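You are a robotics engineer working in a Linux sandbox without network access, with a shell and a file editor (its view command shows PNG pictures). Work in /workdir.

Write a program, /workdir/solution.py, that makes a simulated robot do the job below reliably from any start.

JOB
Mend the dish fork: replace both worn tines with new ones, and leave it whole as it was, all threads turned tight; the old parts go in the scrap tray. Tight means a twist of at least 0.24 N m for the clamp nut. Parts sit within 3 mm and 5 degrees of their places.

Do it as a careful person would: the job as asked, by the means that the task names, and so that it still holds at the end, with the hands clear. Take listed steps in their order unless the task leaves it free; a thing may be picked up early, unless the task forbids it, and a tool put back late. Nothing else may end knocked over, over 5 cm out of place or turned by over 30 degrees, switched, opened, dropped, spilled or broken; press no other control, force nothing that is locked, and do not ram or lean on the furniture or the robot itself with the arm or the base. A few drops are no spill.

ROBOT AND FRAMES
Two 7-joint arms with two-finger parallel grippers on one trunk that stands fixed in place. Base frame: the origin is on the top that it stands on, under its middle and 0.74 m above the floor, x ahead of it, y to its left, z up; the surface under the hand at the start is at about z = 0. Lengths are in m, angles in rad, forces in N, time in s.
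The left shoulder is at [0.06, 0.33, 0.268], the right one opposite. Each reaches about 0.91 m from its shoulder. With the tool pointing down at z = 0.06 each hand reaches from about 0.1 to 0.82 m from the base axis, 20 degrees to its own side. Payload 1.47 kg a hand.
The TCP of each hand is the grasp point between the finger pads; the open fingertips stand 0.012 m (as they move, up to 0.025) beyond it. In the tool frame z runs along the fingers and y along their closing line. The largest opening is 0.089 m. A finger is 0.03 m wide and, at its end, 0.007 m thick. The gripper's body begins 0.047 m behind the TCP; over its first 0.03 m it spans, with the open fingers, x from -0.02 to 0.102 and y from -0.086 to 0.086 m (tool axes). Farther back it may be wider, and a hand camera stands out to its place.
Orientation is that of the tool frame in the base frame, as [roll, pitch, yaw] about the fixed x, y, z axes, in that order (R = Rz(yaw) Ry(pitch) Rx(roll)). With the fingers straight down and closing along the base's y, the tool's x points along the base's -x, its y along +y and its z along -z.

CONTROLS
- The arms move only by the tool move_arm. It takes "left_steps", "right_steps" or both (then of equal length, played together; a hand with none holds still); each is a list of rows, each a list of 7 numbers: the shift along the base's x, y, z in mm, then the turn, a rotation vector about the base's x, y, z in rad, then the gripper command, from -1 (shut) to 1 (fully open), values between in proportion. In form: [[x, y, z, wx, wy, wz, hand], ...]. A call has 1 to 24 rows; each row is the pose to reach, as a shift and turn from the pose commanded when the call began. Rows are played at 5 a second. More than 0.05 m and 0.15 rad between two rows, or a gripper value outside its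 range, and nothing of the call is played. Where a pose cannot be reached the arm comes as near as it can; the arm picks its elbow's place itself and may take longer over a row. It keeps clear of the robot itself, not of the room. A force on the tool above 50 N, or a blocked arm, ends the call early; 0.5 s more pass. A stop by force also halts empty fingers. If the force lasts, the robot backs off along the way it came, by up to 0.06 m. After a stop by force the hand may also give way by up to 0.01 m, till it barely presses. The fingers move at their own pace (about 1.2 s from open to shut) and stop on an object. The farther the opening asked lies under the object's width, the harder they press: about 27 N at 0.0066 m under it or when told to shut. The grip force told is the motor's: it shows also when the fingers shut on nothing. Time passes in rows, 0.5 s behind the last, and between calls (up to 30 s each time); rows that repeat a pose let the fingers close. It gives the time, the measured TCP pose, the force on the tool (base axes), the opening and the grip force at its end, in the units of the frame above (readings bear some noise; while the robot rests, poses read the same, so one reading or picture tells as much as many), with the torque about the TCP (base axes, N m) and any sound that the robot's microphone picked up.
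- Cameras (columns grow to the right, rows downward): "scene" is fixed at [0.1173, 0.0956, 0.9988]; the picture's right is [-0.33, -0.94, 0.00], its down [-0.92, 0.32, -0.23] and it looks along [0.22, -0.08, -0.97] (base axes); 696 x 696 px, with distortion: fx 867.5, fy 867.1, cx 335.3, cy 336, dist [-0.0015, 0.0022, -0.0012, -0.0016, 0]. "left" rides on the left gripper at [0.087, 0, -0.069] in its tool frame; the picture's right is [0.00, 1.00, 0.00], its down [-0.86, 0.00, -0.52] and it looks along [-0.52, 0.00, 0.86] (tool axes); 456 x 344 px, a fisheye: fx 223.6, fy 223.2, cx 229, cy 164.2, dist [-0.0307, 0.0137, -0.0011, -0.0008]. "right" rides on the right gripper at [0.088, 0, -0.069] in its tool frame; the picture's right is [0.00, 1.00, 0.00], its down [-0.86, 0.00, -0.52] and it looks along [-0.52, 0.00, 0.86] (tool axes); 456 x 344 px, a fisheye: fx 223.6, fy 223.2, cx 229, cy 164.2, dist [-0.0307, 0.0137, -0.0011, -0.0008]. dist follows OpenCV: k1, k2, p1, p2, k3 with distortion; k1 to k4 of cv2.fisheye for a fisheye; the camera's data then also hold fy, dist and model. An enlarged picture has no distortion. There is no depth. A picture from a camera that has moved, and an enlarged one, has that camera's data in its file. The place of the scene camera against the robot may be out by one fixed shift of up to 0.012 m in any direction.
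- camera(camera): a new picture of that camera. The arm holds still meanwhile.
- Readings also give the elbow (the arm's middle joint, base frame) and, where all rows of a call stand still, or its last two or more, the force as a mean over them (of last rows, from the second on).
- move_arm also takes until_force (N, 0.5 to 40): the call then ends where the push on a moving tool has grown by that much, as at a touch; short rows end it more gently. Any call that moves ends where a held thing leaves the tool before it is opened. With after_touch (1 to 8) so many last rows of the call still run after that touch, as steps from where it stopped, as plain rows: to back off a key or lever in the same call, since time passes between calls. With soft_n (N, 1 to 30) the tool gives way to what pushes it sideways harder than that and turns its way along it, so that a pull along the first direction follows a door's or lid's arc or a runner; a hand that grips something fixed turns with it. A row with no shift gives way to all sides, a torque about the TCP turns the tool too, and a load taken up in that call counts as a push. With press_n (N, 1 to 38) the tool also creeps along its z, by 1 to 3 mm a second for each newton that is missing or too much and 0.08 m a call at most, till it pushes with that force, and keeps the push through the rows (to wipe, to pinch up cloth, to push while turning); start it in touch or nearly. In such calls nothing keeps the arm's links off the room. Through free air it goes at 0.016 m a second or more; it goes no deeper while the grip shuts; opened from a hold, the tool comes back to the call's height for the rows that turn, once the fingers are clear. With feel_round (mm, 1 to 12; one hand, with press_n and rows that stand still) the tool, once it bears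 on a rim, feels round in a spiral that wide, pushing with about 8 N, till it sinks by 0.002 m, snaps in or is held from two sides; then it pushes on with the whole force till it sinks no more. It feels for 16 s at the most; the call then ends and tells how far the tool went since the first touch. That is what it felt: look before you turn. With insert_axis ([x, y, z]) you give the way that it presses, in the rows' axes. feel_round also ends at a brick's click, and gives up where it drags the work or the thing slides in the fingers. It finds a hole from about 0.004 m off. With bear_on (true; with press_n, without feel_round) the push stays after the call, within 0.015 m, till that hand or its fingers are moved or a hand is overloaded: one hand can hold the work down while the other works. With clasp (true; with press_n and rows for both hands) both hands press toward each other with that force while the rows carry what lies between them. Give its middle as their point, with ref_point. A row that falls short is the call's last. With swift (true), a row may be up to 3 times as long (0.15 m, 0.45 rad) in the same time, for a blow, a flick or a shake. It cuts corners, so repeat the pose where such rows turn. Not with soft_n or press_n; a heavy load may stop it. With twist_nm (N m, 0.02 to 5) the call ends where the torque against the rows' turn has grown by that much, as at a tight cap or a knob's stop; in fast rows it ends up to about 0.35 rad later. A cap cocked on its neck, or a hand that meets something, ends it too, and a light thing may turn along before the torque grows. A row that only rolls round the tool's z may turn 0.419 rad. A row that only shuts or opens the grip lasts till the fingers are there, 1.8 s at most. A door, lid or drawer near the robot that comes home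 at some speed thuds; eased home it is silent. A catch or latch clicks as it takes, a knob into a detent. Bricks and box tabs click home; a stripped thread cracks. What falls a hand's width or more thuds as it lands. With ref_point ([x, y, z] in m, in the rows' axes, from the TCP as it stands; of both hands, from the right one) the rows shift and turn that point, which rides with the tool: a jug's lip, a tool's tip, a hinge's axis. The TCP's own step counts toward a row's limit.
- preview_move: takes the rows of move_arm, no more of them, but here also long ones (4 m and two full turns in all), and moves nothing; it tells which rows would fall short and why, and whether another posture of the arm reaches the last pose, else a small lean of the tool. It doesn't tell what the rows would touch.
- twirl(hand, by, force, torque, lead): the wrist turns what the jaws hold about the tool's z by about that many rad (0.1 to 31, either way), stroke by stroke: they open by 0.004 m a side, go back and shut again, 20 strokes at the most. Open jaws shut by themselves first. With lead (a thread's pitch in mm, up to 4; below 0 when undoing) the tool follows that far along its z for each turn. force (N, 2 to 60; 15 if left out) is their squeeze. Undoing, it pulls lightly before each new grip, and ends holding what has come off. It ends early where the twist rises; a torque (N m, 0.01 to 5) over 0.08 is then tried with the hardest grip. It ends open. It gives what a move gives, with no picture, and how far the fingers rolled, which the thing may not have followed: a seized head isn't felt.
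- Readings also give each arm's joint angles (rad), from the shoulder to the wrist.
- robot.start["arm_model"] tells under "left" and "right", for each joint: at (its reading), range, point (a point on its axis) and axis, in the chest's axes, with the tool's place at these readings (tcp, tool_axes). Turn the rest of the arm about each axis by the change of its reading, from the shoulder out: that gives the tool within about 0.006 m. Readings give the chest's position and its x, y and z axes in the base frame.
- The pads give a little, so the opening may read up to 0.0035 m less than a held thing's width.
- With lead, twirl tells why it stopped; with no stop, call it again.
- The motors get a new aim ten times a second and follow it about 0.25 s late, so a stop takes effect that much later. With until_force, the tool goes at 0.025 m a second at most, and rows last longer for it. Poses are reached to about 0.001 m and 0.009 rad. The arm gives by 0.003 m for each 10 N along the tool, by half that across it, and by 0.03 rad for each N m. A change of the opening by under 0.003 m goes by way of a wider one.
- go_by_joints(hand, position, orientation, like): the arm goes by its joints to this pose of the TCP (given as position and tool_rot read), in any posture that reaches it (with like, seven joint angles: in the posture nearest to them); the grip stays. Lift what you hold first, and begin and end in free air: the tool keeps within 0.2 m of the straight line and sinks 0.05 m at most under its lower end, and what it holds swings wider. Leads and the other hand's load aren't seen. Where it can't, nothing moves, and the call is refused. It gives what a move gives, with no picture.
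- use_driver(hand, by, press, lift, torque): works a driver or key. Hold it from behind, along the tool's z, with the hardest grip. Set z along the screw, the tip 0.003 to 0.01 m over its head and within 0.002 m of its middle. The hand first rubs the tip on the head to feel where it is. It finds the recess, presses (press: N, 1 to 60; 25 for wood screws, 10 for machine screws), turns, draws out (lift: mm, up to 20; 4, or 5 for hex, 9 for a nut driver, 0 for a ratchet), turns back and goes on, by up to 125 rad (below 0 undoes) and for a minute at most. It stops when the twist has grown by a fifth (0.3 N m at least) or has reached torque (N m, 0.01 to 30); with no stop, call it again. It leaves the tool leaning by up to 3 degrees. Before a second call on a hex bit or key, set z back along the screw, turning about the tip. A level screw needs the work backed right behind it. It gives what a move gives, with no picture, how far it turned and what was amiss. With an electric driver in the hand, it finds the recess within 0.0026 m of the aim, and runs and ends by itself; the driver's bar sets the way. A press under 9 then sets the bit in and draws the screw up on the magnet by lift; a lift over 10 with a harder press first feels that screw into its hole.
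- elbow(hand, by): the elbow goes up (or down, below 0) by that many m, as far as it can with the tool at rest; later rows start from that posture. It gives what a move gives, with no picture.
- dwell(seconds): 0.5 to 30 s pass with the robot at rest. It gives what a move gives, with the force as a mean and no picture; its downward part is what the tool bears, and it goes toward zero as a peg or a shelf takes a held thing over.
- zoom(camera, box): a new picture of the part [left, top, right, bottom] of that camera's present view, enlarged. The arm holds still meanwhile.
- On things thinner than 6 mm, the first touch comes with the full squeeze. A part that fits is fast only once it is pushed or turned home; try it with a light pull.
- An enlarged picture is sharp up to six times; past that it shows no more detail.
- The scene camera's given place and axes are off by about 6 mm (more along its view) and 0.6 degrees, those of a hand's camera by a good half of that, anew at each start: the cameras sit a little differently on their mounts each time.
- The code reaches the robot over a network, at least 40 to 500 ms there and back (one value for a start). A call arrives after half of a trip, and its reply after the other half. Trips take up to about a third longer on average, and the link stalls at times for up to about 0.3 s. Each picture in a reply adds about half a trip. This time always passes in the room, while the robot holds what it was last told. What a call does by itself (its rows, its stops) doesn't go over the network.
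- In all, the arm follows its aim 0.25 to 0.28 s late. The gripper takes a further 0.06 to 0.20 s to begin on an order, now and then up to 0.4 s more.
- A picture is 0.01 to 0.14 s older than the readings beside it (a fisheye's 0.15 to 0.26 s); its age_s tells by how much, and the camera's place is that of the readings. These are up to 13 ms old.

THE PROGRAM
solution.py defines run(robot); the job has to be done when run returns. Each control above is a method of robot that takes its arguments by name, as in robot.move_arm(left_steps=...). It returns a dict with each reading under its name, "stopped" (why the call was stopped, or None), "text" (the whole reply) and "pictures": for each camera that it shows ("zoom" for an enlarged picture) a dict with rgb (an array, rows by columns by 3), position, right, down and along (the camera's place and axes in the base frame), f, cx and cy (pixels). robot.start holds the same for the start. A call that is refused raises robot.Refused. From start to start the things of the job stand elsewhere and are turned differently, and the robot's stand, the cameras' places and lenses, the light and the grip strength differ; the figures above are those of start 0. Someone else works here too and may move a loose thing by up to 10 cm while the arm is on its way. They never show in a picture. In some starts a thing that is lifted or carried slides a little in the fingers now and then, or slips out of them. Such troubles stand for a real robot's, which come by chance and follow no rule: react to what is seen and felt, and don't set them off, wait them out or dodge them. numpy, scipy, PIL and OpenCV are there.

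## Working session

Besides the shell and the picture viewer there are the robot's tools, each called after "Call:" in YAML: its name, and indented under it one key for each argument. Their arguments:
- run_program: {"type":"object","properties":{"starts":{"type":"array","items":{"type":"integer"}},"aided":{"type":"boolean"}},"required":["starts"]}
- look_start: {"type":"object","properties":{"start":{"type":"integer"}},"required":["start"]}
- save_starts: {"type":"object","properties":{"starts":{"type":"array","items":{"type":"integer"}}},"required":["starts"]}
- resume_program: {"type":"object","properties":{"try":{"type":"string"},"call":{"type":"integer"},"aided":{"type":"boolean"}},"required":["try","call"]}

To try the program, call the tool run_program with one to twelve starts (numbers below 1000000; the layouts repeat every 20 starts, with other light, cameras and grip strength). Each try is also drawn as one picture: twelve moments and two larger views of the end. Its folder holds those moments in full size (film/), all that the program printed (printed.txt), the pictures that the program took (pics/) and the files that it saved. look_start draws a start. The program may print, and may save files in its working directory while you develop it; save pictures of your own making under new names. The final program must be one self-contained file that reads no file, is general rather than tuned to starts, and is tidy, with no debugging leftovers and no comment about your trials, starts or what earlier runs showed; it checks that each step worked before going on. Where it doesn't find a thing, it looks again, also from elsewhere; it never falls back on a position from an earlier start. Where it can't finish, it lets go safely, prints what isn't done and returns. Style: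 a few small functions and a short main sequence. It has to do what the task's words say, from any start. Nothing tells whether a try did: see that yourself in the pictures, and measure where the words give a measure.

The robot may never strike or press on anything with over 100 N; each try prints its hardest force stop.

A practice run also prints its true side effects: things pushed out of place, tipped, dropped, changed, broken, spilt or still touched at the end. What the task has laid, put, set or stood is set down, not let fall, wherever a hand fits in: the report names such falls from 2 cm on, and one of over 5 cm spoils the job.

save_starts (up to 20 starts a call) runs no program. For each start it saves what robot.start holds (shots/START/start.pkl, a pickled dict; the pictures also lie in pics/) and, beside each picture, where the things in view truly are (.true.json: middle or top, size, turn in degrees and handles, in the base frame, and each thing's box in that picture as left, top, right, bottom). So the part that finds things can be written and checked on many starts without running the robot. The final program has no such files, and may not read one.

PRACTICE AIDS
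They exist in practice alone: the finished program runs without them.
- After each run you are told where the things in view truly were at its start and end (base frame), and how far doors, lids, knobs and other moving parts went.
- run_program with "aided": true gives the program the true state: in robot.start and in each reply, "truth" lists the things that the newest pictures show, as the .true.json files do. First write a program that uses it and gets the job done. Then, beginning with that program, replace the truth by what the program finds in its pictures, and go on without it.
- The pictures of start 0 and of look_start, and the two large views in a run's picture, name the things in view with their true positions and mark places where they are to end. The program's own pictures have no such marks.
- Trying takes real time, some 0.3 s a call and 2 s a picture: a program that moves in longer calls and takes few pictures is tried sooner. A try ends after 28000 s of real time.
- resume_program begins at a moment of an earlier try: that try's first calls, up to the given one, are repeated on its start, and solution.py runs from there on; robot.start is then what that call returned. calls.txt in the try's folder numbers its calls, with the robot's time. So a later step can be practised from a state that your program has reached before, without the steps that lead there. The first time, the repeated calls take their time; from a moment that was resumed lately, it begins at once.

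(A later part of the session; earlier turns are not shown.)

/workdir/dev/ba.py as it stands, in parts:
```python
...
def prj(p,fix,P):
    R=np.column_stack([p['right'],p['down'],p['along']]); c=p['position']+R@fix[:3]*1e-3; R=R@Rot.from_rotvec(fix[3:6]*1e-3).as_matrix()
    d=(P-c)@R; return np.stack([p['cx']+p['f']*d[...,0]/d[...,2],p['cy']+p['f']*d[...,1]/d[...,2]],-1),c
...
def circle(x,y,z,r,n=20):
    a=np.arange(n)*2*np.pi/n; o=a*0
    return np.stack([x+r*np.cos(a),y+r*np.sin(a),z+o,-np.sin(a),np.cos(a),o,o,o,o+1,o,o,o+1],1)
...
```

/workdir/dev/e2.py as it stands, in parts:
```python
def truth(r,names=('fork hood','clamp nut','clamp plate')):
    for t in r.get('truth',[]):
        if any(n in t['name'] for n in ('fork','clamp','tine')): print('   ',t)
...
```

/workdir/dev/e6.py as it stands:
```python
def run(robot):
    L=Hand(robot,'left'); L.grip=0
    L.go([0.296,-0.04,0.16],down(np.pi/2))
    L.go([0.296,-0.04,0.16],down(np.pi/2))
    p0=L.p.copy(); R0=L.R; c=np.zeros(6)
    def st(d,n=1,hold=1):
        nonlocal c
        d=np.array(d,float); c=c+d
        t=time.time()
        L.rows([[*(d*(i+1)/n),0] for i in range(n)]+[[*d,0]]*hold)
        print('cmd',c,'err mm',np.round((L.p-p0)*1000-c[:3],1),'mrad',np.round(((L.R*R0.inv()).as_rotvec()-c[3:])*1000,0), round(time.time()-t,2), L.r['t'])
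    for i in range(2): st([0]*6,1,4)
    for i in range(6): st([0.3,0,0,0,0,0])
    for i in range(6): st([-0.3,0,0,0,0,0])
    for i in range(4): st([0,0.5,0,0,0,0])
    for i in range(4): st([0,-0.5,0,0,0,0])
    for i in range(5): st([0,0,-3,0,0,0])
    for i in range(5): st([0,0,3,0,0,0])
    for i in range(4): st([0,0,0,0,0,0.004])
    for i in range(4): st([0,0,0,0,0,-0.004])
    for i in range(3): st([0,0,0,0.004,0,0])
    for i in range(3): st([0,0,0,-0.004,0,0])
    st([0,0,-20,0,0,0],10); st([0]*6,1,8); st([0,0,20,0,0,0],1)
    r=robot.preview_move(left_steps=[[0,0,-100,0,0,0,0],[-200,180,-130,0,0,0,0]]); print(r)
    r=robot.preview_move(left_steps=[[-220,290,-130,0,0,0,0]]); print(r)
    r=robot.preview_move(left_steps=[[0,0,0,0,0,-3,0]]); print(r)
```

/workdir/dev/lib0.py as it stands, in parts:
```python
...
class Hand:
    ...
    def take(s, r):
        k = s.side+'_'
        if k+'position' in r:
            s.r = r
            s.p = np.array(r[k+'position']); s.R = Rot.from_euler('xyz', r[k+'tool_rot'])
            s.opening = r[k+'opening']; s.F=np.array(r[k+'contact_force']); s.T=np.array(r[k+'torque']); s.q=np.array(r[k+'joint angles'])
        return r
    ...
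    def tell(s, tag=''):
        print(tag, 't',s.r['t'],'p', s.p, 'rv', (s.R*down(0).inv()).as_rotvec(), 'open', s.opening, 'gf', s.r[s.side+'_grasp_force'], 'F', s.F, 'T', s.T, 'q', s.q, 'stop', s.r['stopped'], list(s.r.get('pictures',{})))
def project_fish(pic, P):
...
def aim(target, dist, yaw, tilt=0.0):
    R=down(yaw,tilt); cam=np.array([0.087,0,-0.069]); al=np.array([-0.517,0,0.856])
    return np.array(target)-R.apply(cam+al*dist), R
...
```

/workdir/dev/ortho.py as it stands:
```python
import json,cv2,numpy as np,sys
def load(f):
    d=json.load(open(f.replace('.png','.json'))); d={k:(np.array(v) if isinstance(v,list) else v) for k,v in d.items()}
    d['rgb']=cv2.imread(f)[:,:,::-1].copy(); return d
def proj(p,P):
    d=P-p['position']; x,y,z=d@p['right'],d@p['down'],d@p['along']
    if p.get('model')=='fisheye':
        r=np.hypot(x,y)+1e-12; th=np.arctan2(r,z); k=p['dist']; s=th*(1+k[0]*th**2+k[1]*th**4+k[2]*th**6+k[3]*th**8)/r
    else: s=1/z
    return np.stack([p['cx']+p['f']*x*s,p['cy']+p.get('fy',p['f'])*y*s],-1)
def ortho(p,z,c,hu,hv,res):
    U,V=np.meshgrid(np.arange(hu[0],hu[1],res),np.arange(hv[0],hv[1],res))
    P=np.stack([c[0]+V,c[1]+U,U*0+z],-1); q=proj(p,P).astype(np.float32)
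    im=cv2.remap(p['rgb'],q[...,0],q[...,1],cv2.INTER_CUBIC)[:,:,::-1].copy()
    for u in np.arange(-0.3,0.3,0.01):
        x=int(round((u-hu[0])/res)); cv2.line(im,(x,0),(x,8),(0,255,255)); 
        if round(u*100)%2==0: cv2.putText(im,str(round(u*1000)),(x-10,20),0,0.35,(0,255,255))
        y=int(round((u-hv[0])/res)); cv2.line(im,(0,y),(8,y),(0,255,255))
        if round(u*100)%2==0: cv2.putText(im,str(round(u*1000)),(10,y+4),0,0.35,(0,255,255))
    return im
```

View /workdir/tmp/a.png

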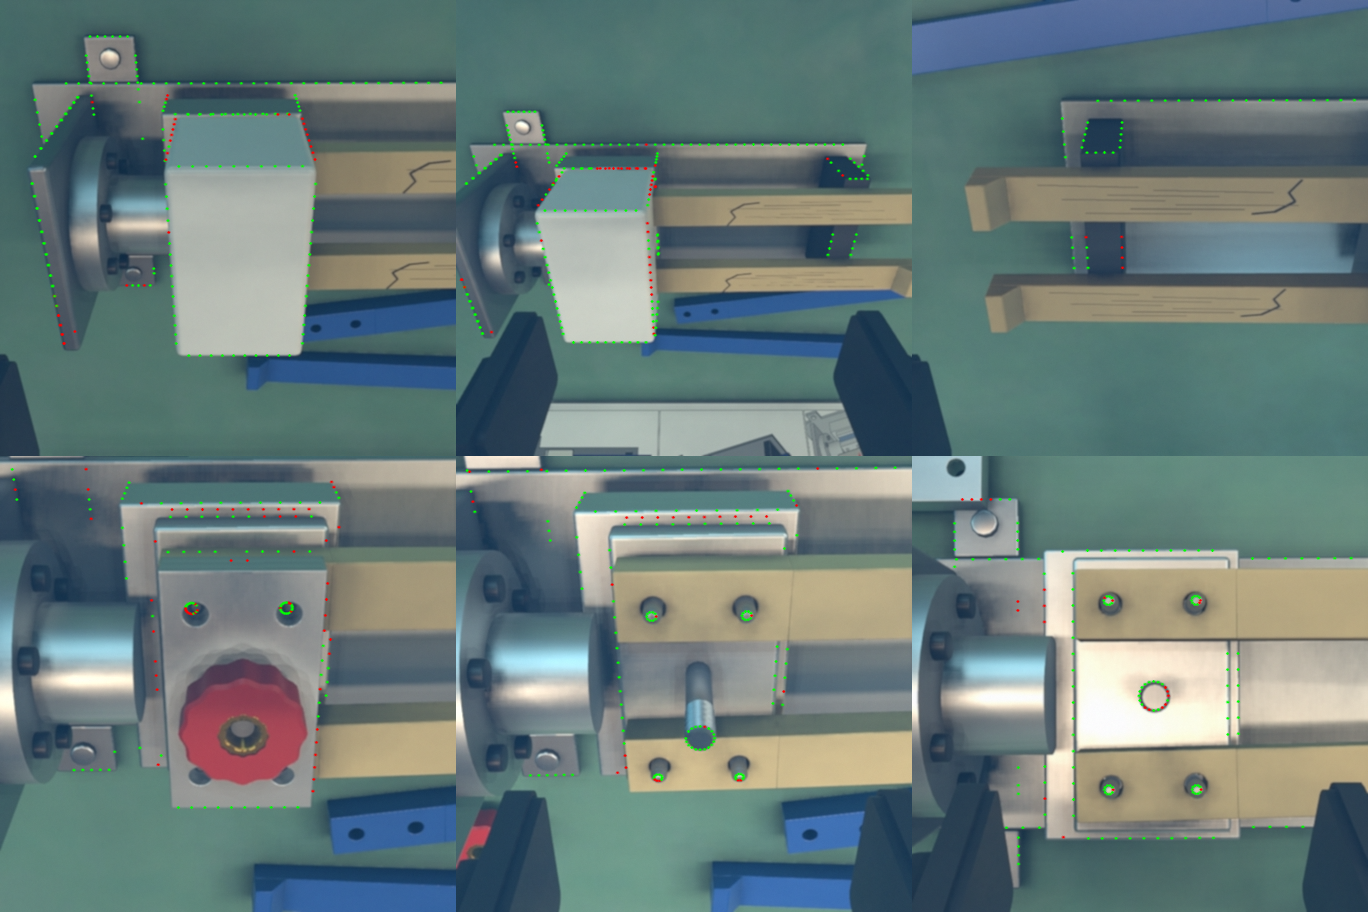

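```bash
cd /workdir; cat > dev/col.py <<'EOF'
import sys; sys.path.insert(0,'dev')
from ortho import *
import pickle
np.set_printoptions(precision=2,suppress=True,linewidth=170)
S={}
for i in range(20):
    d=pickle.load(open(f'shots/{i}/start.pkl','rb')); T=json.load(open(f'shots/{i}/pics/000_scene.true.json'))['things']
    for cam in('left','right'):
        p=d['pictures'][cam]; L=np.log(p['rgb'].astype(float)+4); ab=np.dstack([L[...,0]-L[...,1],L[...,2]-L[...,1],L[...,1]])
        g=(ab[...,0]<-0.2)&(ab[...,1]<-0.02)&(ab[...,2]>4); t=np.median(ab[g],0)
        S.setdefault('table_abs',[]).append(t); S.setdefault('table',[]).extend((ab[g]-t)[::200])
        for th in T:
            if 'centre' not in th or th['name'] not in('new tine','worn tine','fork hood','scrap tray'): continue
            c=np.array(th['centre']); c[2]=th['foot_top_z'][1]-0.005 if 'tray' not in th['name'] else 0.004
            q=proj(p,c).round().astype(int)
            if 0<q[1]<200 and np.hypot(*(q-[229,164]))<200: S.setdefault(th['name'],[]).append(ab[q[1],q[0]]-t)
for k,v in S.items(): print(k,len(v)); print(np.percentile(v,[0,3,50,97,100],axis=0).T)
for f,pts in (('008_start0/pics/095_zoom.png',{'plate':(240,170),'plate2':(240,230),'plate3':(240,310),'pside':(240,120),'finger':(110,300),'nut':(75,255),'green':(240,365),'blue':(420,240),'tan':(380,80)}),('010_start0/pics/012_zoom.png',{'green':(200,50),'hood':(140,260),'hside':(140,185),'base':(300,155),'back':(20,220),'rest':(385,175),'leaf':(200,420),'tside':(300,190)})):
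    L=np.log(load('runs/'+f)['rgb'].astype(float)+4); ab=np.dstack([L[...,0]-L[...,1],L[...,2]-L[...,1],L[...,1]]); g=pts['green']
    print({k:(ab[v[1],v[0]]-ab[g[1],g[0]]).round(2).tolist() for k,v in pts.items()})
EOF
python3 dev/col.py
```

```text
table_abs 40
[[-0.4  -0.39 -0.35 -0.3  -0.26]
 [-0.09 -0.08 -0.04 -0.03 -0.03]
 [ 4.69  4.7   4.84  5.    5.13]]
table 5979
[[-0.27 -0.06 -0.    0.06  0.18]
 [-0.12 -0.03  0.    0.03  0.07]
 [-0.85 -0.11  0.    0.09  0.19]]
new tine 71
[[-0.26 -0.25 -0.14  0.09  0.16]
 [ 0.37  0.39  0.48  0.53  0.55]
 [-0.36 -0.34 -0.27 -0.13 -0.08]]
worn tine 69
[[ 0.37  0.38  0.41  0.43  0.44]
 [-0.18 -0.17 -0.15 -0.12 -0.08]
 [ 0.05  0.09  0.17  0.25  0.26]]
scrap tray 29
[[ 0.92  0.95  1.02  1.16  1.16]
 [ 0.13  0.13  0.18  0.21  0.21]
 [-0.52 -0.51 -0.42 -0.27 -0.27]]
fork hood 23
[[ 0.29  0.29  0.32  0.34  0.36]
 [-0.01 -0.01  0.02  0.05  0.05]
 [ 0.42  0.42  0.49  0.55  0.55]]
{'plate': [0.23, 0.16, -0.24], 'plate2': [0.08, 0.22, -0.37], 'plate3': [0.26, 0.1, 0.01], 'pside': [-0.1, 0.04, -0.11], 'finger': [-0.23, 0.37, -0.79], 'nut': [1.06, 0.23, -0.52], 'green': [0.0, 0.0, 0.0], 'blue': [-0.24, 0.53, -0.25], 'tan': [0.38, -0.15, 0.1]}
{'green': [0.0, 0.0, 0.0], 'hood': [0.3, -0.0, 0.48], 'hside': [0.07, 0.06, 0.21], 'base': [0.36, -0.02, 0.16], 'back': [-0.04, 0.26, -0.56], 'rest': [-0.29, 0.35, -0.71], 'leaf': [0.26, 0.0, 0.43], 'tside': [0.18, -0.05, -0.06]}
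```

```bash
cd /workdir; cat > dev/main.py <<'EOF'
"""Mend the dish fork: hood, nut and clamp plate off, worn tines to the scrap tray,
new tines onto the pins, then plate, nut and hood back on.

Lengths are in mm and angles in rad; poses are 4x4 matrices in the base frame.
The fork's frame has its origin on the table under the stud and x along the tines.
A part's frame has its origin on its underside; a tine's lies between its two holes.
"""
import itertools

import cv2
import numpy as np
from scipy.optimize import least_squares
from scipy.spatial.transform import Rotation

PITCH = 1.25            # of the stud's thread
TWIST = 0.36            # N m on the clamp nut
SEAT_Z, PLATE_Z, NUT_Z, HOOD_Z = 45.0, 57.0, 67.0, 37.0
PIN_TOP, STUD_TOP, FORK_TOP = 63.5, 80.0, 94.0
TINE_Y = 26.0
WIDE_OPEN = 89.0
HOVER = 60.0            # the hand camera looks at a part from this far over its grasp
TRAVEL_Z = FORK_TOP + 42
SURVEY_Z = 290.0
REACH = (195.0, 680.0)  # of a hand that points down, from its shoulder's axis
DOWN = np.diag([-1.0, 1.0, -1.0, 1.0])
inv = np.linalg.inv


class Trouble(Exception):
    """A step did not come out as it should."""


# ---------------------------------------------------------------- geometry

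def pose(x=0.0, y=0.0, z=0.0, yaw=0.0):
    return offset([x, y, z, 0.0, 0.0, yaw])


def offset(steps):
    """Poses from shifts and rotation vectors (six numbers each)."""
    steps = np.asarray(steps, float)
    frames = np.zeros(steps.shape[:-1] + (4, 4))
    frames[..., :3, :3] = Rotation.from_rotvec(steps[..., 3:]).as_matrix()
    frames[..., :3, 3] = steps[..., :3]
    frames[..., 3, 3] = 1.0
    return frames


def apply(frame, points):
    return np.asarray(points, float) @ frame[:3, :3].T + frame[:3, 3]


def difference(goal, frame):
    """Shift and rotation vector, in base axes, that take frame to goal."""
    turn = Rotation.from_matrix(goal[:3, :3] @ frame[:3, :3].T).as_rotvec()
    return np.r_[goal[:3, 3] - frame[:3, 3], turn]


def stepped(frame, step):
    moved = offset([0, 0, 0, *step[3:]]) @ frame
    moved[:3, 3] = frame[:3, 3] + step[:3]
    return moved


def at_height(frame, z):
    return pose(z=z - frame[2, 3]) @ frame


def heading(frame):
    return np.arctan2(frame[1, 0], frame[0, 0])


def wrap(angle):
    return (angle + np.pi) % (2 * np.pi) - np.pi


def apart(a, b):
    return float(np.hypot(*(a[:2, 3] - b[:2, 3])))


def grid(*axes):
    return np.stack(np.meshgrid(*axes, indexing="ij"), -1).reshape(-1, len(axes))


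def box_points(box, spacing):
    return grid(*[np.linspace(lo, hi, 2 + int((hi - lo) / spacing)) for lo, hi in zip(*box)])


def clearance(points, solids):
    """Distance of each point from the nearest of the (frame, boxes) solids."""
    least = np.full(len(points), np.inf)
    for frame, boxes in solids:
        local = apply(inv(frame), points)
        for lo, hi in boxes:
            outside = np.maximum(np.maximum(lo - local, local - hi), 0)
            least = np.minimum(least, np.linalg.norm(outside, axis=1))
    return least


def hidden(points, eye, boxes):
    """Which points lie behind one of the boxes as seen from eye."""
    rays = eye - points + 1e-9
    blocked = np.zeros(len(points), bool)
    for lo, hi in boxes:
        a, b = (lo + 0.2 - points) / rays, (hi - 0.2 - points) / rays
        enter, leave = np.minimum(a, b).max(1), np.maximum(a, b).min(1)
        blocked |= (leave > enter) & (leave > 0) & (enter < 1)
    return blocked


# ---------------------------------------------------------------- shapes

def box(x0, x1, y0, y1, z0, z1):
    return np.array([[x0, y0, z0], [x1, y1, z1]], float)


def box_edges(corners, spacing=4.0, lowest=-1.0):
    """Samples of a box's edges: point, tangent and the normals of the two faces."""
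    axes, rows = np.eye(3), []
    for a, side_b, side_c in itertools.product(range(3), (0, 1), (0, 1)):
        b, c = (a + 1) % 3, (a + 2) % 3
        rest = corners[side_b, b] * axes[b] + corners[side_c, c] * axes[c]
        for along in np.arange(corners[0, a] + 3, corners[1, a] - 2.9, spacing):
            rows.append(np.r_[rest + along * axes[a], axes[a],
                              (2 * side_b - 1) * axes[b], (2 * side_c - 1) * axes[c]])
    rows = np.array(rows)
    return rows[rows[:, 2] > lowest]


def ring(x, y, z, radius, count=16, lobes=0.0, top=True):
    """Samples of a level ring, plain or with twelve lobes."""
    angle = np.arange(count) * 2 * np.pi / count
    out = np.stack([np.cos(angle), np.sin(angle), 0 * angle], 1)
    ahead = np.stack([-np.sin(angle), np.cos(angle), 0 * angle], 1)
    r = (radius + lobes * np.cos(12 * angle))[:, None]
    tangent = ahead - out * 12 * lobes * np.sin(12 * angle)[:, None] / r
    face = np.tile([0.0, 0.0, 1.0], (count, 1)) if top else out
    return np.hstack([[x, y, z] + r * out, tangent, face, face])


class Shape:
    """The edges that show in a picture, the boxes that hide some, and the outer box."""

    def __init__(self, edges, boxes, outer, colour, turns):
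        self.edges, self.boxes, self.outer = np.vstack(edges), boxes, outer
        self.colour, self.turns = colour, turns
        self.middle = outer.mean(0)


HOOD_BOX = box(-27.4, 27.4, -45.5, 45.5, 0, 55.6)
PLATE_BOX = box(-21, 21, -38, 38, 0, 10)
NUT_BOX = box(-16, 16, -16, 16, 0, 17)
TINE_BOX = box(-22, 200, -10, 10, 0, 17)
TINE_BAR = box(-22, 200, -10, 10, 0, 12)
TINE_LIP = box(190, 200, -10, 10, 0, 17)
TRAY_BOX = box(-135, 135, -60, 60, 0, 30)
TRAY_WALLS = [box(-135, 135, y, y + 4, 0, 30) for y in (-60, 56)] + \
             [box(x, x + 4, -60, 60, 0, 30) for x in (-135, 131)]
BASE_PLATE = box(-99.6, 170, -49.5, 49.5, 0, 5)
TABS = box(-71.6, -48.3, -71.5, 71.5, 0, 5)
BLOCK = box(-33.6, 27.7, -45.3, 45.3, 5, HOOD_Z)
REST = box(142.5, 157.8, -41.8, 41.8, 5, SEAT_Z)
STAND = [BASE_PLATE, TABS, BLOCK, REST, box(-24, 24, -43, 43, 5, SEAT_Z),
         box(-77, -69, -46, 46, 5, FORK_TOP), box(-69, -54, -36, 36, 8, 82),
         box(-54, -27.6, -18, 18, 28, 65), box(-4, 4, -4, 4, 5, STUD_TOP)]

TINE_EDGES = [box_edges(TINE_BAR, 6.0), ring(-12, 0, 12, 3.2, 24), ring(12, 0, 12, 3.2, 24)]
HOOD = Shape([box_edges(HOOD_BOX)], [HOOD_BOX], HOOD_BOX, "white", 2)
PLATE = Shape([box_edges(PLATE_BOX), ring(0, 0, 10, 4.7)]
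              + [ring(x, y, 10, 3.2) for x in (-12, 12) for y in (-TINE_Y, TINE_Y)],
              [PLATE_BOX], PLATE_BOX, "grey", 2)
NUT = Shape([ring(0, 0, 16.5, 15.3, 72, 0.7), ring(0, 0, 0.5, 15.3, 72, 0.7, top=False),
             ring(0, 0, 17, 6.2, 32)], [box(-13, 13, -13, 13, 0, 16)], NUT_BOX, "red", 12)
NEW_TINE = Shape(TINE_EDGES, [TINE_BAR, TINE_LIP], TINE_BOX, "blue", 1)
WORN_TINE = Shape(TINE_EDGES, [TINE_BAR, TINE_LIP], TINE_BOX, "tan", 1)
TRAY = Shape([box_edges(TRAY_BOX, 8.0, lowest=29)], TRAY_WALLS, TRAY_BOX, "red", 2)


def whole_fork():
    """The fork as it stands at first, with its hood and tines on."""
    hood = HOOD_BOX + [0, 0, HOOD_Z]
    tines = [TINE_BAR + [0, y, SEAT_Z] for y in (-TINE_Y, TINE_Y)]
    edges = [box_edges(b, 5.0, lowest=b[1, 2] - 1) for b in (BASE_PLATE, TABS, BLOCK, REST)]
    return Shape(edges + [box_edges(hood, 3.0, lowest=HOOD_Z + 1)], STAND + tines + [hood],
                 box(-100, 170, -72, 72, 0, FORK_TOP), "tan", 1)


def fingertip(opening):
    """How far the fingertips stand beyond the TCP; they swing on 55 mm links."""
    return float(np.sqrt(55.0 ** 2 - (opening / 2 - 9) ** 2) - 30)


def finger_boxes(opening):
    tip, boxes = fingertip(opening), []
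    for thick, near, far in ((7.5, 0, 13), (14, 13, 38), (21, 38, 50), (33, 50, 62), (46, 62, 95)):
        y0, y1 = opening / 2, opening / 2 + thick
        boxes += [box(-15, 15, y0, y1, tip - far, tip - near),
                  box(-15, 15, -y1, -y0, tip - far, tip - near)]
    return boxes + [box(-33, 33, -53, 53, -150, -47)]


def gripper_points(opening):
    boxes = finger_boxes(opening) + [box(70, 114, -17, 17, -100, -60)]
    return np.vstack([box_points(b, 7.0) for b in boxes])


# ---------------------------------------------------------------- seeing

def log_colour(rgb):
    """Red and blue against green, and brightness, on a log scale."""
    light = np.log(rgb.astype(np.float32) + 4)
    return np.dstack([light[..., 0] - light[..., 1], light[..., 2] - light[..., 1], light[..., 1]])


def table_colour(rgb):
    colour = log_colour(rgb)
    green = (colour[..., 0] < -0.18) & (colour[..., 1] < -0.01) & (colour[..., 2] > 4)
    return np.median(colour[green], 0) if green.sum() > 500 else None


def colour_masks(colour):
    """Sorts colours, given against the table's, into those of the things."""
    red, blue, light = np.moveaxis(colour, -1, 0)
    masks = {"table": (abs(red) < 0.12) & (abs(blue) < 0.09) & (light > -0.6) & (light < 0.3),
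             "blue": (blue > 0.28) & (blue + 0.35 * light > 0.22) & (red < 0.3),
             "tan": (red > 0.27) & (red < 0.65) & (blue < -0.07),
             "red": red > 0.7,
             "white": (red > 0.16) & (red < 0.5) & (abs(blue) < 0.09) & (light > 0.2)}
    masks["grey"] = ((red > 0.05) & (red < 0.6) & (blue > -0.12) & (light > -0.55)
                     & ~masks["table"] & ~masks["blue"])
    return masks


def sample(image, pixels):
    pixels = pixels.astype(np.float32)
    return cv2.remap(image, pixels[..., 0], pixels[..., 1], cv2.INTER_LINEAR,
                     borderMode=cv2.BORDER_CONSTANT, borderValue=(np.nan,) * 3)


class View:
    """A picture of a hand's camera, with where that camera and the fingers were."""

    def __init__(self, picture, hand):
        self.picture, self.hand = picture, hand
        self.given = np.eye(4)
        self.given[:3] = np.column_stack([picture["right"], picture["down"], picture["along"],
                                          1000 * np.asarray(picture["position"])])
        self.gripper = (hand.tool, finger_boxes(hand.opening))
        self.tone = cv2.GaussianBlur(np.sqrt(picture["rgb"].astype(np.float32) / 255), (0, 0), 0.8)

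    @property
    def camera(self):
        return self.given @ self.hand.mount_error

    def pixels(self, points):
        """Where points, given in the camera's frame, lie in the picture."""
        p, (x, y, z) = self.picture, np.moveaxis(points, -1, 0)
        if p.get("model") == "fisheye":
            r = np.hypot(x, y) + 1e-9
            angle = np.minimum(np.arctan2(r, z), 1.6)
            scale = angle * np.polyval([*p["dist"][::-1], 1.0], angle ** 2) / r
        else:
            scale = 1 / np.maximum(z, 1.0)
        return np.stack([p["cx"] + p["f"] * x * scale, p["cy"] + p.get("fy", p["f"]) * y * scale], -1)

    def colours(self, centre, radius, z, cell):
        """Colour masks on the level plane z, in square cells (rows along x) around centre."""
        steps = np.arange(-radius, radius + 1, cell)
        points = grid(centre[0] + steps, centre[1] + steps, [z])
        pixels = self.pixels(apply(inv(self.camera), points)).reshape(len(steps), len(steps), 2)
        colour = sample(log_colour(self.picture["rgb"]), pixels) - self.hand.table
        return colour_masks(colour), points.reshape(len(steps), len(steps), 3)

    def visible(self, shape, placed, solids):
        """The shape's edge samples that this view should show, and their normals in it."""
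        eye, edges = apply(inv(placed), self.camera[:3, 3]), shape.edges
        rays = eye - edges[:, :3]
        facing = ((rays * edges[:, 6:9]).sum(1) > 0) | ((rays * edges[:, 9:]).sum(1) > 0)
        edges = edges[facing & ~hidden(edges[:, :3], eye, shape.boxes)]
        for frame, boxes in [self.gripper, *solids]:
            local = inv(frame) @ placed
            edges = edges[~hidden(apply(local, edges[:, :3]), apply(local, eye), boxes)]
        relative = inv(self.camera) @ placed
        pixels = self.pixels(apply(relative, edges[:, :3]))
        tangent = self.pixels(apply(relative, edges[:, :3] + 0.1 * edges[:, 3:6])) - pixels
        normals = tangent[:, ::-1] * [-1, 1] / (np.linalg.norm(tangent, axis=1, keepdims=True) + 1e-9)
        inside = ((pixels > 3) & (pixels < np.array(self.tone.shape[1::-1]) - 4)).all(1)
        if inside.sum() < 20:
            raise Trouble("the thing is out of view")
        return edges[inside, :3], normals[inside]

    def per_mm(self, placed):
        return self.picture["f"] / max(apply(inv(self.camera), placed[:3, 3])[2], 60.0)

    def edge_scores(self, points, normals, frames, blur):
        """For each of many poses, how much edge the picture has where the shape would."""
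        tone = cv2.GaussianBlur(self.tone, (0, 0), blur)
        gx, gy = (cv2.Sobel(tone, -1, i, 1 - i, scale=blur / 8) for i in (1, 0))
        tensor = np.dstack([(gx * gx).sum(2), (gx * gy).sum(2), (gy * gy).sum(2)])
        nx, ny = normals.T
        scores = []
        for batch in np.array_split(inv(self.camera) @ frames, 1 + len(frames) // 2000):
            seen = points @ batch[:, :3, :3].transpose(0, 2, 1) + batch[:, None, :3, 3]
            xx, xy, yy = np.moveaxis(np.nan_to_num(sample(tensor, self.pixels(seen))), -1, 0)
            across = xx * nx * nx + 2 * xy * nx * ny + yy * ny * ny
            strength = np.sqrt(abs(across)) - np.sqrt(abs(xx + yy - across))
            scores.append(np.sqrt(np.clip(strength / 0.03, 0, 1)).mean(1))
        return np.concatenate(scores)

    def edges_near(self, points, normals, placed, reach):
        """The picture's edge across each sample, up to about reach pixels off, and its weight."""
        pixels = self.pixels(apply(inv(self.camera) @ placed, points))
        steps = np.arange(-2 * reach, 2 * reach + 0.1, 0.25)
        profile = sample(self.tone, pixels[:, None] + steps[:, None] * normals[:, None])
        slope = np.nan_to_num(np.linalg.norm(profile[:, 6:] - profile[:, :-6], axis=2))
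        peak = (slope[:, 1:-1] >= slope[:, 2:]) & (slope[:, 1:-1] > slope[:, :-2])
        slope, steps = slope[:, 1:-1] * peak, steps[4:-4]
        best = (slope * np.exp(-(steps / reach) ** 2)).argmax(1)
        strength = slope[np.arange(len(best)), best]
        return pixels + steps[best, None] * normals, np.clip(strength / 0.04 - 0.2, 0, 1)


def spot(views, shape, centre, radius, z):
    """Rough poses of things with the shape's colour and outline on the plane z, best first."""
    cell, size = 3.0, shape.outer[1] - shape.outer[0]
    evidence = 0.0
    for view in views:
        masks, points = view.colours(centre, radius, z + 0.7 * size[2], cell)
        own = masks[shape.colour]
        evidence = evidence + np.where(own, 1.0, np.where(masks["table"], -1.0, 0.0))
    evidence = np.clip(evidence, -1, 1).astype(np.float32)
    steps = cell * np.arange(-int(size.max() / 4), int(size.max() / 4) + 1)
    best, turn = np.full(evidence.shape, -9.0), np.zeros(evidence.shape)
    for yaw in np.arange(0, np.pi, 8 / size.max()):
        local = abs(apply(pose(yaw=-yaw), grid(steps, steps, [0.0]))[:, :2]) - size[:2] / 2
        beyond = local.max(1).reshape(len(steps), -1)
        inner, around = beyond < 0, (beyond > 1.5) & (beyond < 12)
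        kernel = (inner / inner.sum() - around / around.sum()).astype(np.float32)
        score = cv2.filter2D(evidence, -1, kernel, borderType=cv2.BORDER_CONSTANT)
        turn[score > best] = yaw
        best = np.maximum(best, score)
    best[cv2.blur((evidence > 0).astype(np.float32), (5, 5)) < 0.05] -= 0.3
    found = []
    while best.max() > 0.75 and len(found) < 4:
        index = np.unravel_index(best.argmax(), best.shape)
        middle = pose(*points[index][:2], z, turn[index])
        found.append(middle @ pose(-shape.middle[0]))
        best[(abs(apply(inv(middle), points)[..., :2]) < 0.75 * size[:2]).all(-1)] = -9
    return found


def align(views, shape, placed, reaches, pivot, spread, solids=(), mount=False):
    """Draws the shape's edges onto those in the views; gives its pose and the share that agree.

    The pose may change about the frame pivot, on the axes where spread is not zero.
    With mount, the error of the camera's mounting is found along with it.
    """
    hand, free = views[0].hand, np.flatnonzero(spread)
    scale = np.r_[np.asarray(spread)[free], [4.0] * 3 * mount, [0.008] * 3 * mount]
    start, start_mount, x = placed, hand.mount_error, np.zeros(len(scale))

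    def unpack(x):
        step = np.zeros(6)
        step[free] = (x * scale)[:len(free)]
        error = start_mount @ offset((x * scale)[len(free):]) if mount else start_mount
        return pivot @ offset(step) @ inv(pivot) @ start, error

    def misses(x):
        frame, error = unpack(x)
        return np.concatenate([
            ((view.pixels(apply(inv(view.given @ error) @ frame, points)) - edge) * normals).sum(1)
            / view.per_mm(start) for view, points, normals, edge in pairs])

    for reach in reaches:
        pairs, weights = [], []
        for view in views:
            points, normals = view.visible(shape, placed, solids)
            edge, weight = view.edges_near(points, normals, placed, max(reach * view.per_mm(start), 1.5))
            pairs.append((view, points, normals, edge))
            weights.append(weight)
        weight = np.concatenate(weights)
        x = least_squares(lambda x: np.r_[misses(x) * weight, 0.3 * x], x,
                          loss="cauchy", f_scale=reach / 3, max_nfev=8).x
        placed, hand.mount_error = unpack(x)
    return placed, float(np.mean((abs(misses(x)) < 0.45) & (weight > 0.1)))


def locate(view, shape, guess, pivot, spread, solids=()):
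    """Searches the poses within spread of guess; gives the best and the share of edges met."""
    points, normals = view.visible(shape, guess, solids)
    lever = np.percentile(np.linalg.norm(apply(inv(pivot) @ guess, points), axis=1), 80)
    reach = np.array(spread) * [1, 1, 1, lever, lever, lever]
    cell = 1.2
    while np.prod(2 * (reach // cell) + 1) > 12000:
        cell *= 1.1
    counts = (reach // cell).astype(int)
    cells = grid(*[np.arange(-n, n + 1) for n in counts])
    frames = pivot @ offset(cells * cell / [1, 1, 1, lever, lever, lever]) @ inv(pivot) @ guess
    scores = view.edge_scores(points, normals, frames, max(0.5 * cell * view.per_mm(guess), 1.0))
    fits = []
    while len(fits) < 3 and scores.max() > 0:
        best = scores.argmax()
        fits.append(align([view], shape, frames[best], (cell, 0.8, 0.5), pivot, spread, solids))
        scores[abs(cells - cells[best]).max(1) <= 1] = 0
    return max(fits, key=lambda fit: fit[1], default=(guess, 0.0))


# ---------------------------------------------------------------- moving

class Hand:
    """One arm: its readings, the pose it was last told, and its camera."""

    def __init__(self, robot, side):
        self.robot, self.side = robot, side
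        self.read(robot.start)
        self.aim, self.asked = self.tool, self.opening
        self.shoulder = 1000 * np.array(robot.start["arm_model"][side]["point"][0][:2])
        self.mount_error, self.held = np.eye(4), None
        self.first_view = View(robot.start["pictures"][side], self)
        self.mount = inv(self.tool) @ self.first_view.given
        self.table = table_colour(self.first_view.picture["rgb"])

    def read(self, reply):
        reading = {key[len(self.side) + 1:]: value for key, value in reply.items()
                   if key.startswith(self.side + "_")}
        self.tool = pose(*1000 * np.array(reading["position"]))
        self.tool[:3, :3] = Rotation.from_euler("xyz", reading["tool_rot"]).as_matrix()
        self.opening, self.squeeze = 1000 * reading["opening"], reading["grasp_force"]
        self.force, self.wrist = np.array(reading["contact_force"]), reading["joint angles"][6]
        self.elbow_z = 1000 * reading["elbow"][2]
        return reply["stopped"]

    def bearing(self, tool):
        x, y = tool[:2, 3] - self.shoulder
        return np.arctan2(y, x)

    def reaches(self, tool):
        """Within the arm's ring, and the camera not toward the shoulder, where the wrist ends."""
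        radius = np.hypot(*(tool[:2, 3] - self.shoulder))
        return REACH[0] < radius < REACH[1] and abs(wrap(heading(tool) - self.bearing(tool))) < np.pi - 0.2

    def path(self, goal, stride):
        """Poses from the aim to goal, swung round the shoulder, within the wrist's range."""
        swing = wrap(self.bearing(goal) - self.bearing(self.aim))
        turn = wrap(heading(goal) - heading(self.aim))
        wrist = self.wrist + turn - swing
        if abs(wrist) > 3.25 and abs(turn - swing) > 0.3:
            turn -= 2 * np.pi * np.sign(wrist)
        rest = difference(goal, pose(yaw=turn) @ self.aim)[3:]
        radii = [np.hypot(*(frame[:2, 3] - self.shoulder)) for frame in (self.aim, goal)]
        rise = goal[2, 3] - self.aim[2, 3]
        length = np.linalg.norm([swing * max(radii), radii[1] - radii[0], rise])
        count = int(max(length / stride, np.hypot(turn, np.linalg.norm(rest)) / 0.13)) + 1
        for share in np.arange(1, count + 1) / count:
            frame = offset([0, 0, 0, *(share * rest)]) @ pose(yaw=share * turn) @ self.aim
            angle, radius = self.bearing(self.aim) + share * swing, np.interp(share, (0, 1), radii)
            frame[:2, 3] = self.shoulder + radius * np.array([np.cos(angle), np.sin(angle)])
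            frame[2, 3] = self.aim[2, 3] + share * rise
            yield frame

    def play(self, frames, **options):
        """Runs through the poses; gives the reason if it was stopped on the way."""
        grip = float(np.clip(2 * self.asked / WIDE_OPEN - 1, -1, 1))
        for first in range(0, len(frames), 20):
            batch = frames[first:first + 20]
            rows = [[*difference(frame, self.aim).tolist(), grip] for frame in batch]
            stopped = self.read(self.robot.move_arm(**{self.side + "_steps": rows}, **options))
            self.aim = self.tool if stopped or "press_n" in options else batch[-1]
            if stopped:
                return stopped
        return None

    def move(self, goal, opening=None, stride=35.0):
        """Goes through free air and checks that it has arrived, with its load."""
        self.asked = self.asked if opening is None else opening
        stopped = self.play([*self.path(goal, stride), goal])
        self.check_load()
        miss = difference(self.tool, self.aim)
        if stopped or np.linalg.norm(miss[:3]) > 6 or np.linalg.norm(miss[3:]) > 0.06:
            raise Trouble(f"the {self.side} hand did not arrive ({stopped})")
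        self.aim = stepped(self.aim, 0.35 * miss)

    def settle(self, goal, point=(0, 0, 0), within=0.4):
        """Moves to goal until a point that rides with the tool is truly over its place."""
        for _ in range(5):
            self.move(goal, stride=12.0)
            miss = apply(goal, point) - apply(self.tool, point)
            if np.hypot(*miss[:2]) < within and np.linalg.norm(difference(goal, self.tool)[3:]) < 0.009:
                return

    def lower(self, z, force=4.0, stride=2.0):
        """Goes straight down to z; tells whether a touch ended it."""
        stopped = self.play(list(self.path(at_height(self.aim, z), stride)), until_force=force)
        self.check_load()
        return stopped is not None

    def rise(self, z, stride=35.0):
        if self.aim[2, 3] < z - 1:
            self.move(at_height(self.aim, z), stride=stride)

    def travel(self, goal, opening=None, height=TRAVEL_Z):
        """Up over everything on the table, across, and down to goal."""
        if apart(goal, self.aim) > 10 or abs(wrap(heading(goal) - heading(self.aim))) > 0.15:
            self.rise(height)
            self.move(at_height(goal, max(height, goal[2, 3])), opening)
        if abs(difference(goal, self.aim)[:3]).max() > 1 or opening not in (None, self.asked):
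            self.move(goal, opening)

    def set_fingers(self, opening):
        self.asked = opening
        self.play([self.aim, self.aim])

    def grips(self, width):
        return abs(self.opening - width + 1) < 3.5 and self.squeeze > 8

    def check_load(self):
        if self.held and not self.grips(self.held.width):
            name, self.held = self.held.name, None
            raise Trouble(f"the {name} has left the fingers")

    def twirl(self, turns, **options):
        reply = self.robot.twirl(hand=self.side, by=2 * np.pi * turns,
                                 lead=float(np.sign(turns)) * PITCH, **options)
        stopped = self.read(reply)
        self.aim, self.asked = self.tool, self.opening
        return stopped or ""

    def look(self, points=None):
        """A picture of the whole view, or an enlarged one that takes in the points."""
        if points is None:
            return View(self.robot.camera(camera=self.side)["pictures"][self.side], self)
        camera = self.tool @ self.mount @ self.mount_error
        pixels = self.first_view.pixels(apply(inv(camera), points))
        frame = np.array([[45, 2], [411, 290]])
        lo, hi = np.clip(pixels.min(0), frame[0], frame[1] - 40), np.clip(pixels.max(0), frame[0] + 40, frame[1])
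        reply = self.robot.zoom(camera=self.side, box=[int(v) for v in (*lo, *hi)])
        return View(reply["pictures"]["zoom"], self)


# ---------------------------------------------------------------- the parts

class Part:
    """A loose part: its shape, where it was last seen, and the ways to grasp it."""

    def __init__(self, name, shape, placed, width=0.0, opening=0.0, grasps=()):
        self.name, self.shape, self.pose = name, shape, placed
        self.width, self.opening, self.grasps = width, opening, list(grasps)
        self.in_hand = None

    def corners(self, margin, placed=None):
        outer = self.shape.outer + np.array([[-margin, -margin, 0], [margin, margin, 0]])
        return apply(self.pose if placed is None else placed, box_points(outer, 40.0))


def grasp_poses(width, tip_height, places, yaws):
    """Tool poses in a part's frame with the fingertips so high over its underside."""
    return [pose(x, 0, tip_height + fingertip(width), yaw) @ DOWN for x in places for yaw in yaws]


def tine(name, shape, placed):
    return Part(name, shape, placed, 20, 33, grasp_poses(20, 2, (56, 70, 84, 98), [0]))


def off_place(part, goal):
    """Distance of a part's middle from where it belongs, and the angle that it is out."""
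    errors = [(np.linalg.norm(apply(part.pose, part.shape.middle) - apply(goal, part.shape.middle)),
               np.linalg.norm(difference(goal @ pose(yaw=2 * np.pi * k / part.shape.turns), part.pose)[3:]))
              for k in range(part.shape.turns)]
    return min(errors, key=lambda error: error[1])


class Bench:
    """The fork, the parts around it and the hand that works on them."""

    def __init__(self, robot):
        self.hands = [Hand(robot, side) for side in ("left", "right")]
        self.hand, self.fork, self.parts, self.overview = self.hands[0], None, [], []

    def solids(self, but=None):
        return [(self.fork, STAND)] + [(part.pose, part.shape.boxes) for part in self.parts
                                       if part is not but and part is not self.hand.held]

    def room_for(self, tool, part):
        points = apply(tool, gripper_points(part.opening))
        return self.hand.reaches(tool) and clearance(points, self.solids(part)).min() > 1.5

    # ---- finding

    def overlook(self, point, count=4):
        """Pictures of a point on the table from high up, each from another side."""
        hand, taken = self.hand, []
        for turn in np.pi * np.array([0, 1, 0.5, -0.5, 0.25, -0.75, -0.25, 0.75]):
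            tool = pose(*point[:2], SURVEY_Z, np.pi / 2 + turn) @ pose(-110) @ DOWN
            away = tool[:2, 3] - hand.shoulder
            tool[:2, 3] = hand.shoulder + away * np.clip(np.hypot(*away), 260, 600) / np.hypot(*away)
            tool[0, 3] = min(tool[0, 3], 420)
            if hand.reaches(tool) and len(taken) < count:
                hand.travel(tool, None if hand.held else WIDE_OPEN, height=max(TRAVEL_Z, hand.aim[2, 3]))
                taken.append(hand.look())
                yield taken[-1]

    def glimpse_fork(self, view):
        """The fork's rough pose from its two worn tines and the hood at one end of them."""
        bars = Shape(TINE_EDGES, [], box(0, 170, -10, 10, 0, 12), "tan", 1)
        found = [bar @ pose(85) for bar in spot([view], bars, (300, 0), 600, SEAT_Z)]
        for a, b in itertools.combinations(found, 2):
            along, across = apply(inv(a), b[:3, 3])[:2]
            if abs(abs(across) - 2 * TINE_Y) < 10 and abs(along) < 60:
                middle = a @ pose(along / 2, across / 2, -SEAT_Z)
                ends = [middle @ pose(yaw=yaw) @ pose(-114) for yaw in (0, np.pi)]
                white = [view.colours(end[:2, 3], 24, FORK_TOP, 3.0)[0]["white"].mean() for end in ends]
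                if max(white) > 0.3:
                    return ends[int(np.argmax(white))]
        return None

    def find_fork(self):
        first = (hand.first_view for hand in self.hands if hand.table is not None)
        later = (view for y in (0, 300, -300) for view in self.overlook((300, y), 2))
        for view in itertools.chain(first, later):
            self.fork = self.glimpse_fork(view)
            if self.fork is not None:
                return
        raise Trouble("the fork was not found")

    def measure_fork(self):
        """Looks at the fork from all round: gives its exact pose and the camera's true mounting."""
        hand, shape, views, guesses = self.hand, whole_fork(), [], []
        for yaw, x, z in ((0, 10, 190), (np.pi / 2, 20, 215), (-np.pi / 2, 20, 215), (np.pi, 30, 175)):
            tool = self.fork @ pose(x, 0, z, yaw) @ pose(-30) @ DOWN
            if hand.reaches(tool):
                hand.travel(tool, WIDE_OPEN, height=170)
                views.append(hand.look(apply(self.fork, box_points(shape.outer, 40.0))))
                spread = (10, 10, 0, 0, 0, 0.02) if guesses else (24, 14, 0, 0, 0, 0.07)
                self.fork = locate(views[-1], shape, self.fork, self.fork, spread)[0]
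                guesses.append(locate(views[-1], shape, self.fork, self.fork, (6, 6, 9, 0, 0, 0.012))[0])
        self.fork, share = solve_mount(views, guesses, shape)
        if len(views) < 3 or share < 0.5:
            raise Trouble("the fork could not be measured")

    def survey(self):
        """Finds the new tines and the tray, and maps the free table."""
        centre = apply(self.fork, (90, 0, 0))
        for view in itertools.chain(self.overlook(centre, 4), self.overlook(apply(self.fork, (300, 0, 0)))):
            self.overview.append(view)
            if len(self.overview) >= 2:
                tines = spot(self.overview, NEW_TINE, centre, 390, 0)
                trays = spot(self.overview, TRAY, centre, 600, 0)
                if len(tines) >= 2 and trays:
                    return tines[:2], trays[0]
        raise Trouble("the new tines or the scrap tray were not found")

    def inspect(self, part, spread):
        """Looks closely at where the part should lie; tells whether it is there."""
        view = self.hand.look(part.corners(14))
        guesses = [part.pose]
        if part.shape.turns == 1 and not self.on_fork(part):
            guesses.append(part.pose @ pose(2 * part.shape.middle[0], yaw=np.pi))
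        fits = [locate(view, part.shape, guess, guess @ pose(part.shape.middle[0]), spread, self.solids(part))
                for guess in guesses]
        placed, share = max(fits, key=lambda fit: fit[1])
        if share > 0.45:
            part.pose = placed
        return share > 0.45

    def on_fork(self, part):
        return part.pose[2, 3] > 30

    def search(self, part):
        """Looks for a part that is no longer where it was."""
        others = [other for other in self.parts if other is not part and other.shape is part.shape]
        centre = apply(part.pose, part.shape.middle)
        for view in self.overlook(centre):
            for placed in spot([view], part.shape, centre, 300, 0):
                middle = apply(placed, part.shape.middle)
                if all(np.linalg.norm(middle - apply(other.pose, other.shape.middle)) > 20 for other in others):
                    part.pose = placed
                    return
        raise Trouble(f"the {part.name} was not found")

    def choose_grasp(self, part):
        usable = [grasp for grasp in part.grasps if self.room_for(part.pose @ grasp, part)]
        if not usable:
            raise Trouble(f"no room to grasp the {part.name}")
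        if part.shape.turns == 1:
            return usable[0]
        return min(usable, key=lambda grasp: abs(wrap(
            heading(part.pose @ grasp) - self.hand.bearing(part.pose))))

    def approach(self, part):
        """Hovers over the part's grasp until it is seen to lie right there."""
        for _ in range(6):
            grasp, before = self.choose_grasp(part), part.pose
            self.hand.travel(pose(z=HOVER) @ part.pose @ grasp, part.opening)
            turn = np.pi / 12 if part.shape is NUT else 0.07
            if not self.inspect(part, (8, 8, 0, 0, 0, turn)):
                self.search(part)
            elif apart(before, part.pose) < 12:
                return self.choose_grasp(part)
        raise Trouble(f"the {part.name} could not be pinned down")

    # ---- handling

    def pick(self, part):
        hand, grasp = self.hand, self.approach(part)
        tool = part.pose @ grasp
        hand.travel(pose(z=HOVER) @ tool)
        hand.settle(pose(z=20) @ tool, within=0.7)
        if hand.lower(tool[2, 3], force=5, stride=4):
            raise Trouble(f"the fingers met something on the way to the {part.name}")
        hand.set_fingers(0)
        if not hand.grips(part.width):
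            hand.set_fingers(part.opening)
            raise Trouble(f"the fingers missed the {part.name}")
        hand.held, part.in_hand = part, inv(hand.tool) @ part.pose
        hand.rise(tool[2, 3] + 28, stride=5)

    def measure_held(self, part):
        """Sees how the part now lies between the fingers."""
        hand = self.hand
        hand.check_load()
        guess = hand.tool @ part.in_hand
        view = hand.look(part.corners(14, guess))
        pivot = hand.tool @ pose(z=fingertip(part.width) - 6)
        spread = (10, 1, 6, 0.01, 0.15, np.pi / 12 if part.shape is NUT else 0.012)
        placed, share = locate(view, part.shape, guess, pivot, spread)
        if share < 0.4:
            raise Trouble(f"the {part.name} cannot be made out in the fingers")
        part.in_hand = inv(hand.tool) @ placed

    def tool_for(self, part, goal):
        """The tool pose that brings the held part to goal, or to a like pose of it."""
        tools = [goal @ pose(yaw=2 * np.pi * k / part.shape.turns) @ inv(part.in_hand)
                 for k in range(part.shape.turns)]
        return min(tools, key=lambda tool: abs(wrap(heading(tool) - self.hand.bearing(tool))))

    def release(self, part):
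        hand = self.hand
        part.pose, hand.held = at_height(hand.tool @ part.in_hand, part.pose[2, 3]), None
        hand.set_fingers(part.opening)
        hand.rise(hand.aim[2, 3] + HOVER, stride=15)

    def place(self, part, goal, entry):
        """Carries the held part over goal, lines it up at the height entry and lowers it home."""
        hand = self.hand
        below = fingertip(part.width) + 24 if part.shape is HOOD else 0
        hand.travel(self.tool_for(part, at_height(goal, entry + 14)), height=TRAVEL_Z + below / 2)
        self.measure_held(part)
        tool = self.tool_for(part, goal)
        hand.settle(pose(z=entry + 2 - goal[2, 3]) @ tool, part.in_hand[:3, 3])
        hand.lower(tool[2, 3] - 2.5)
        short = hand.tool[2, 3] - tool[2, 3]
        if short > 2.0:
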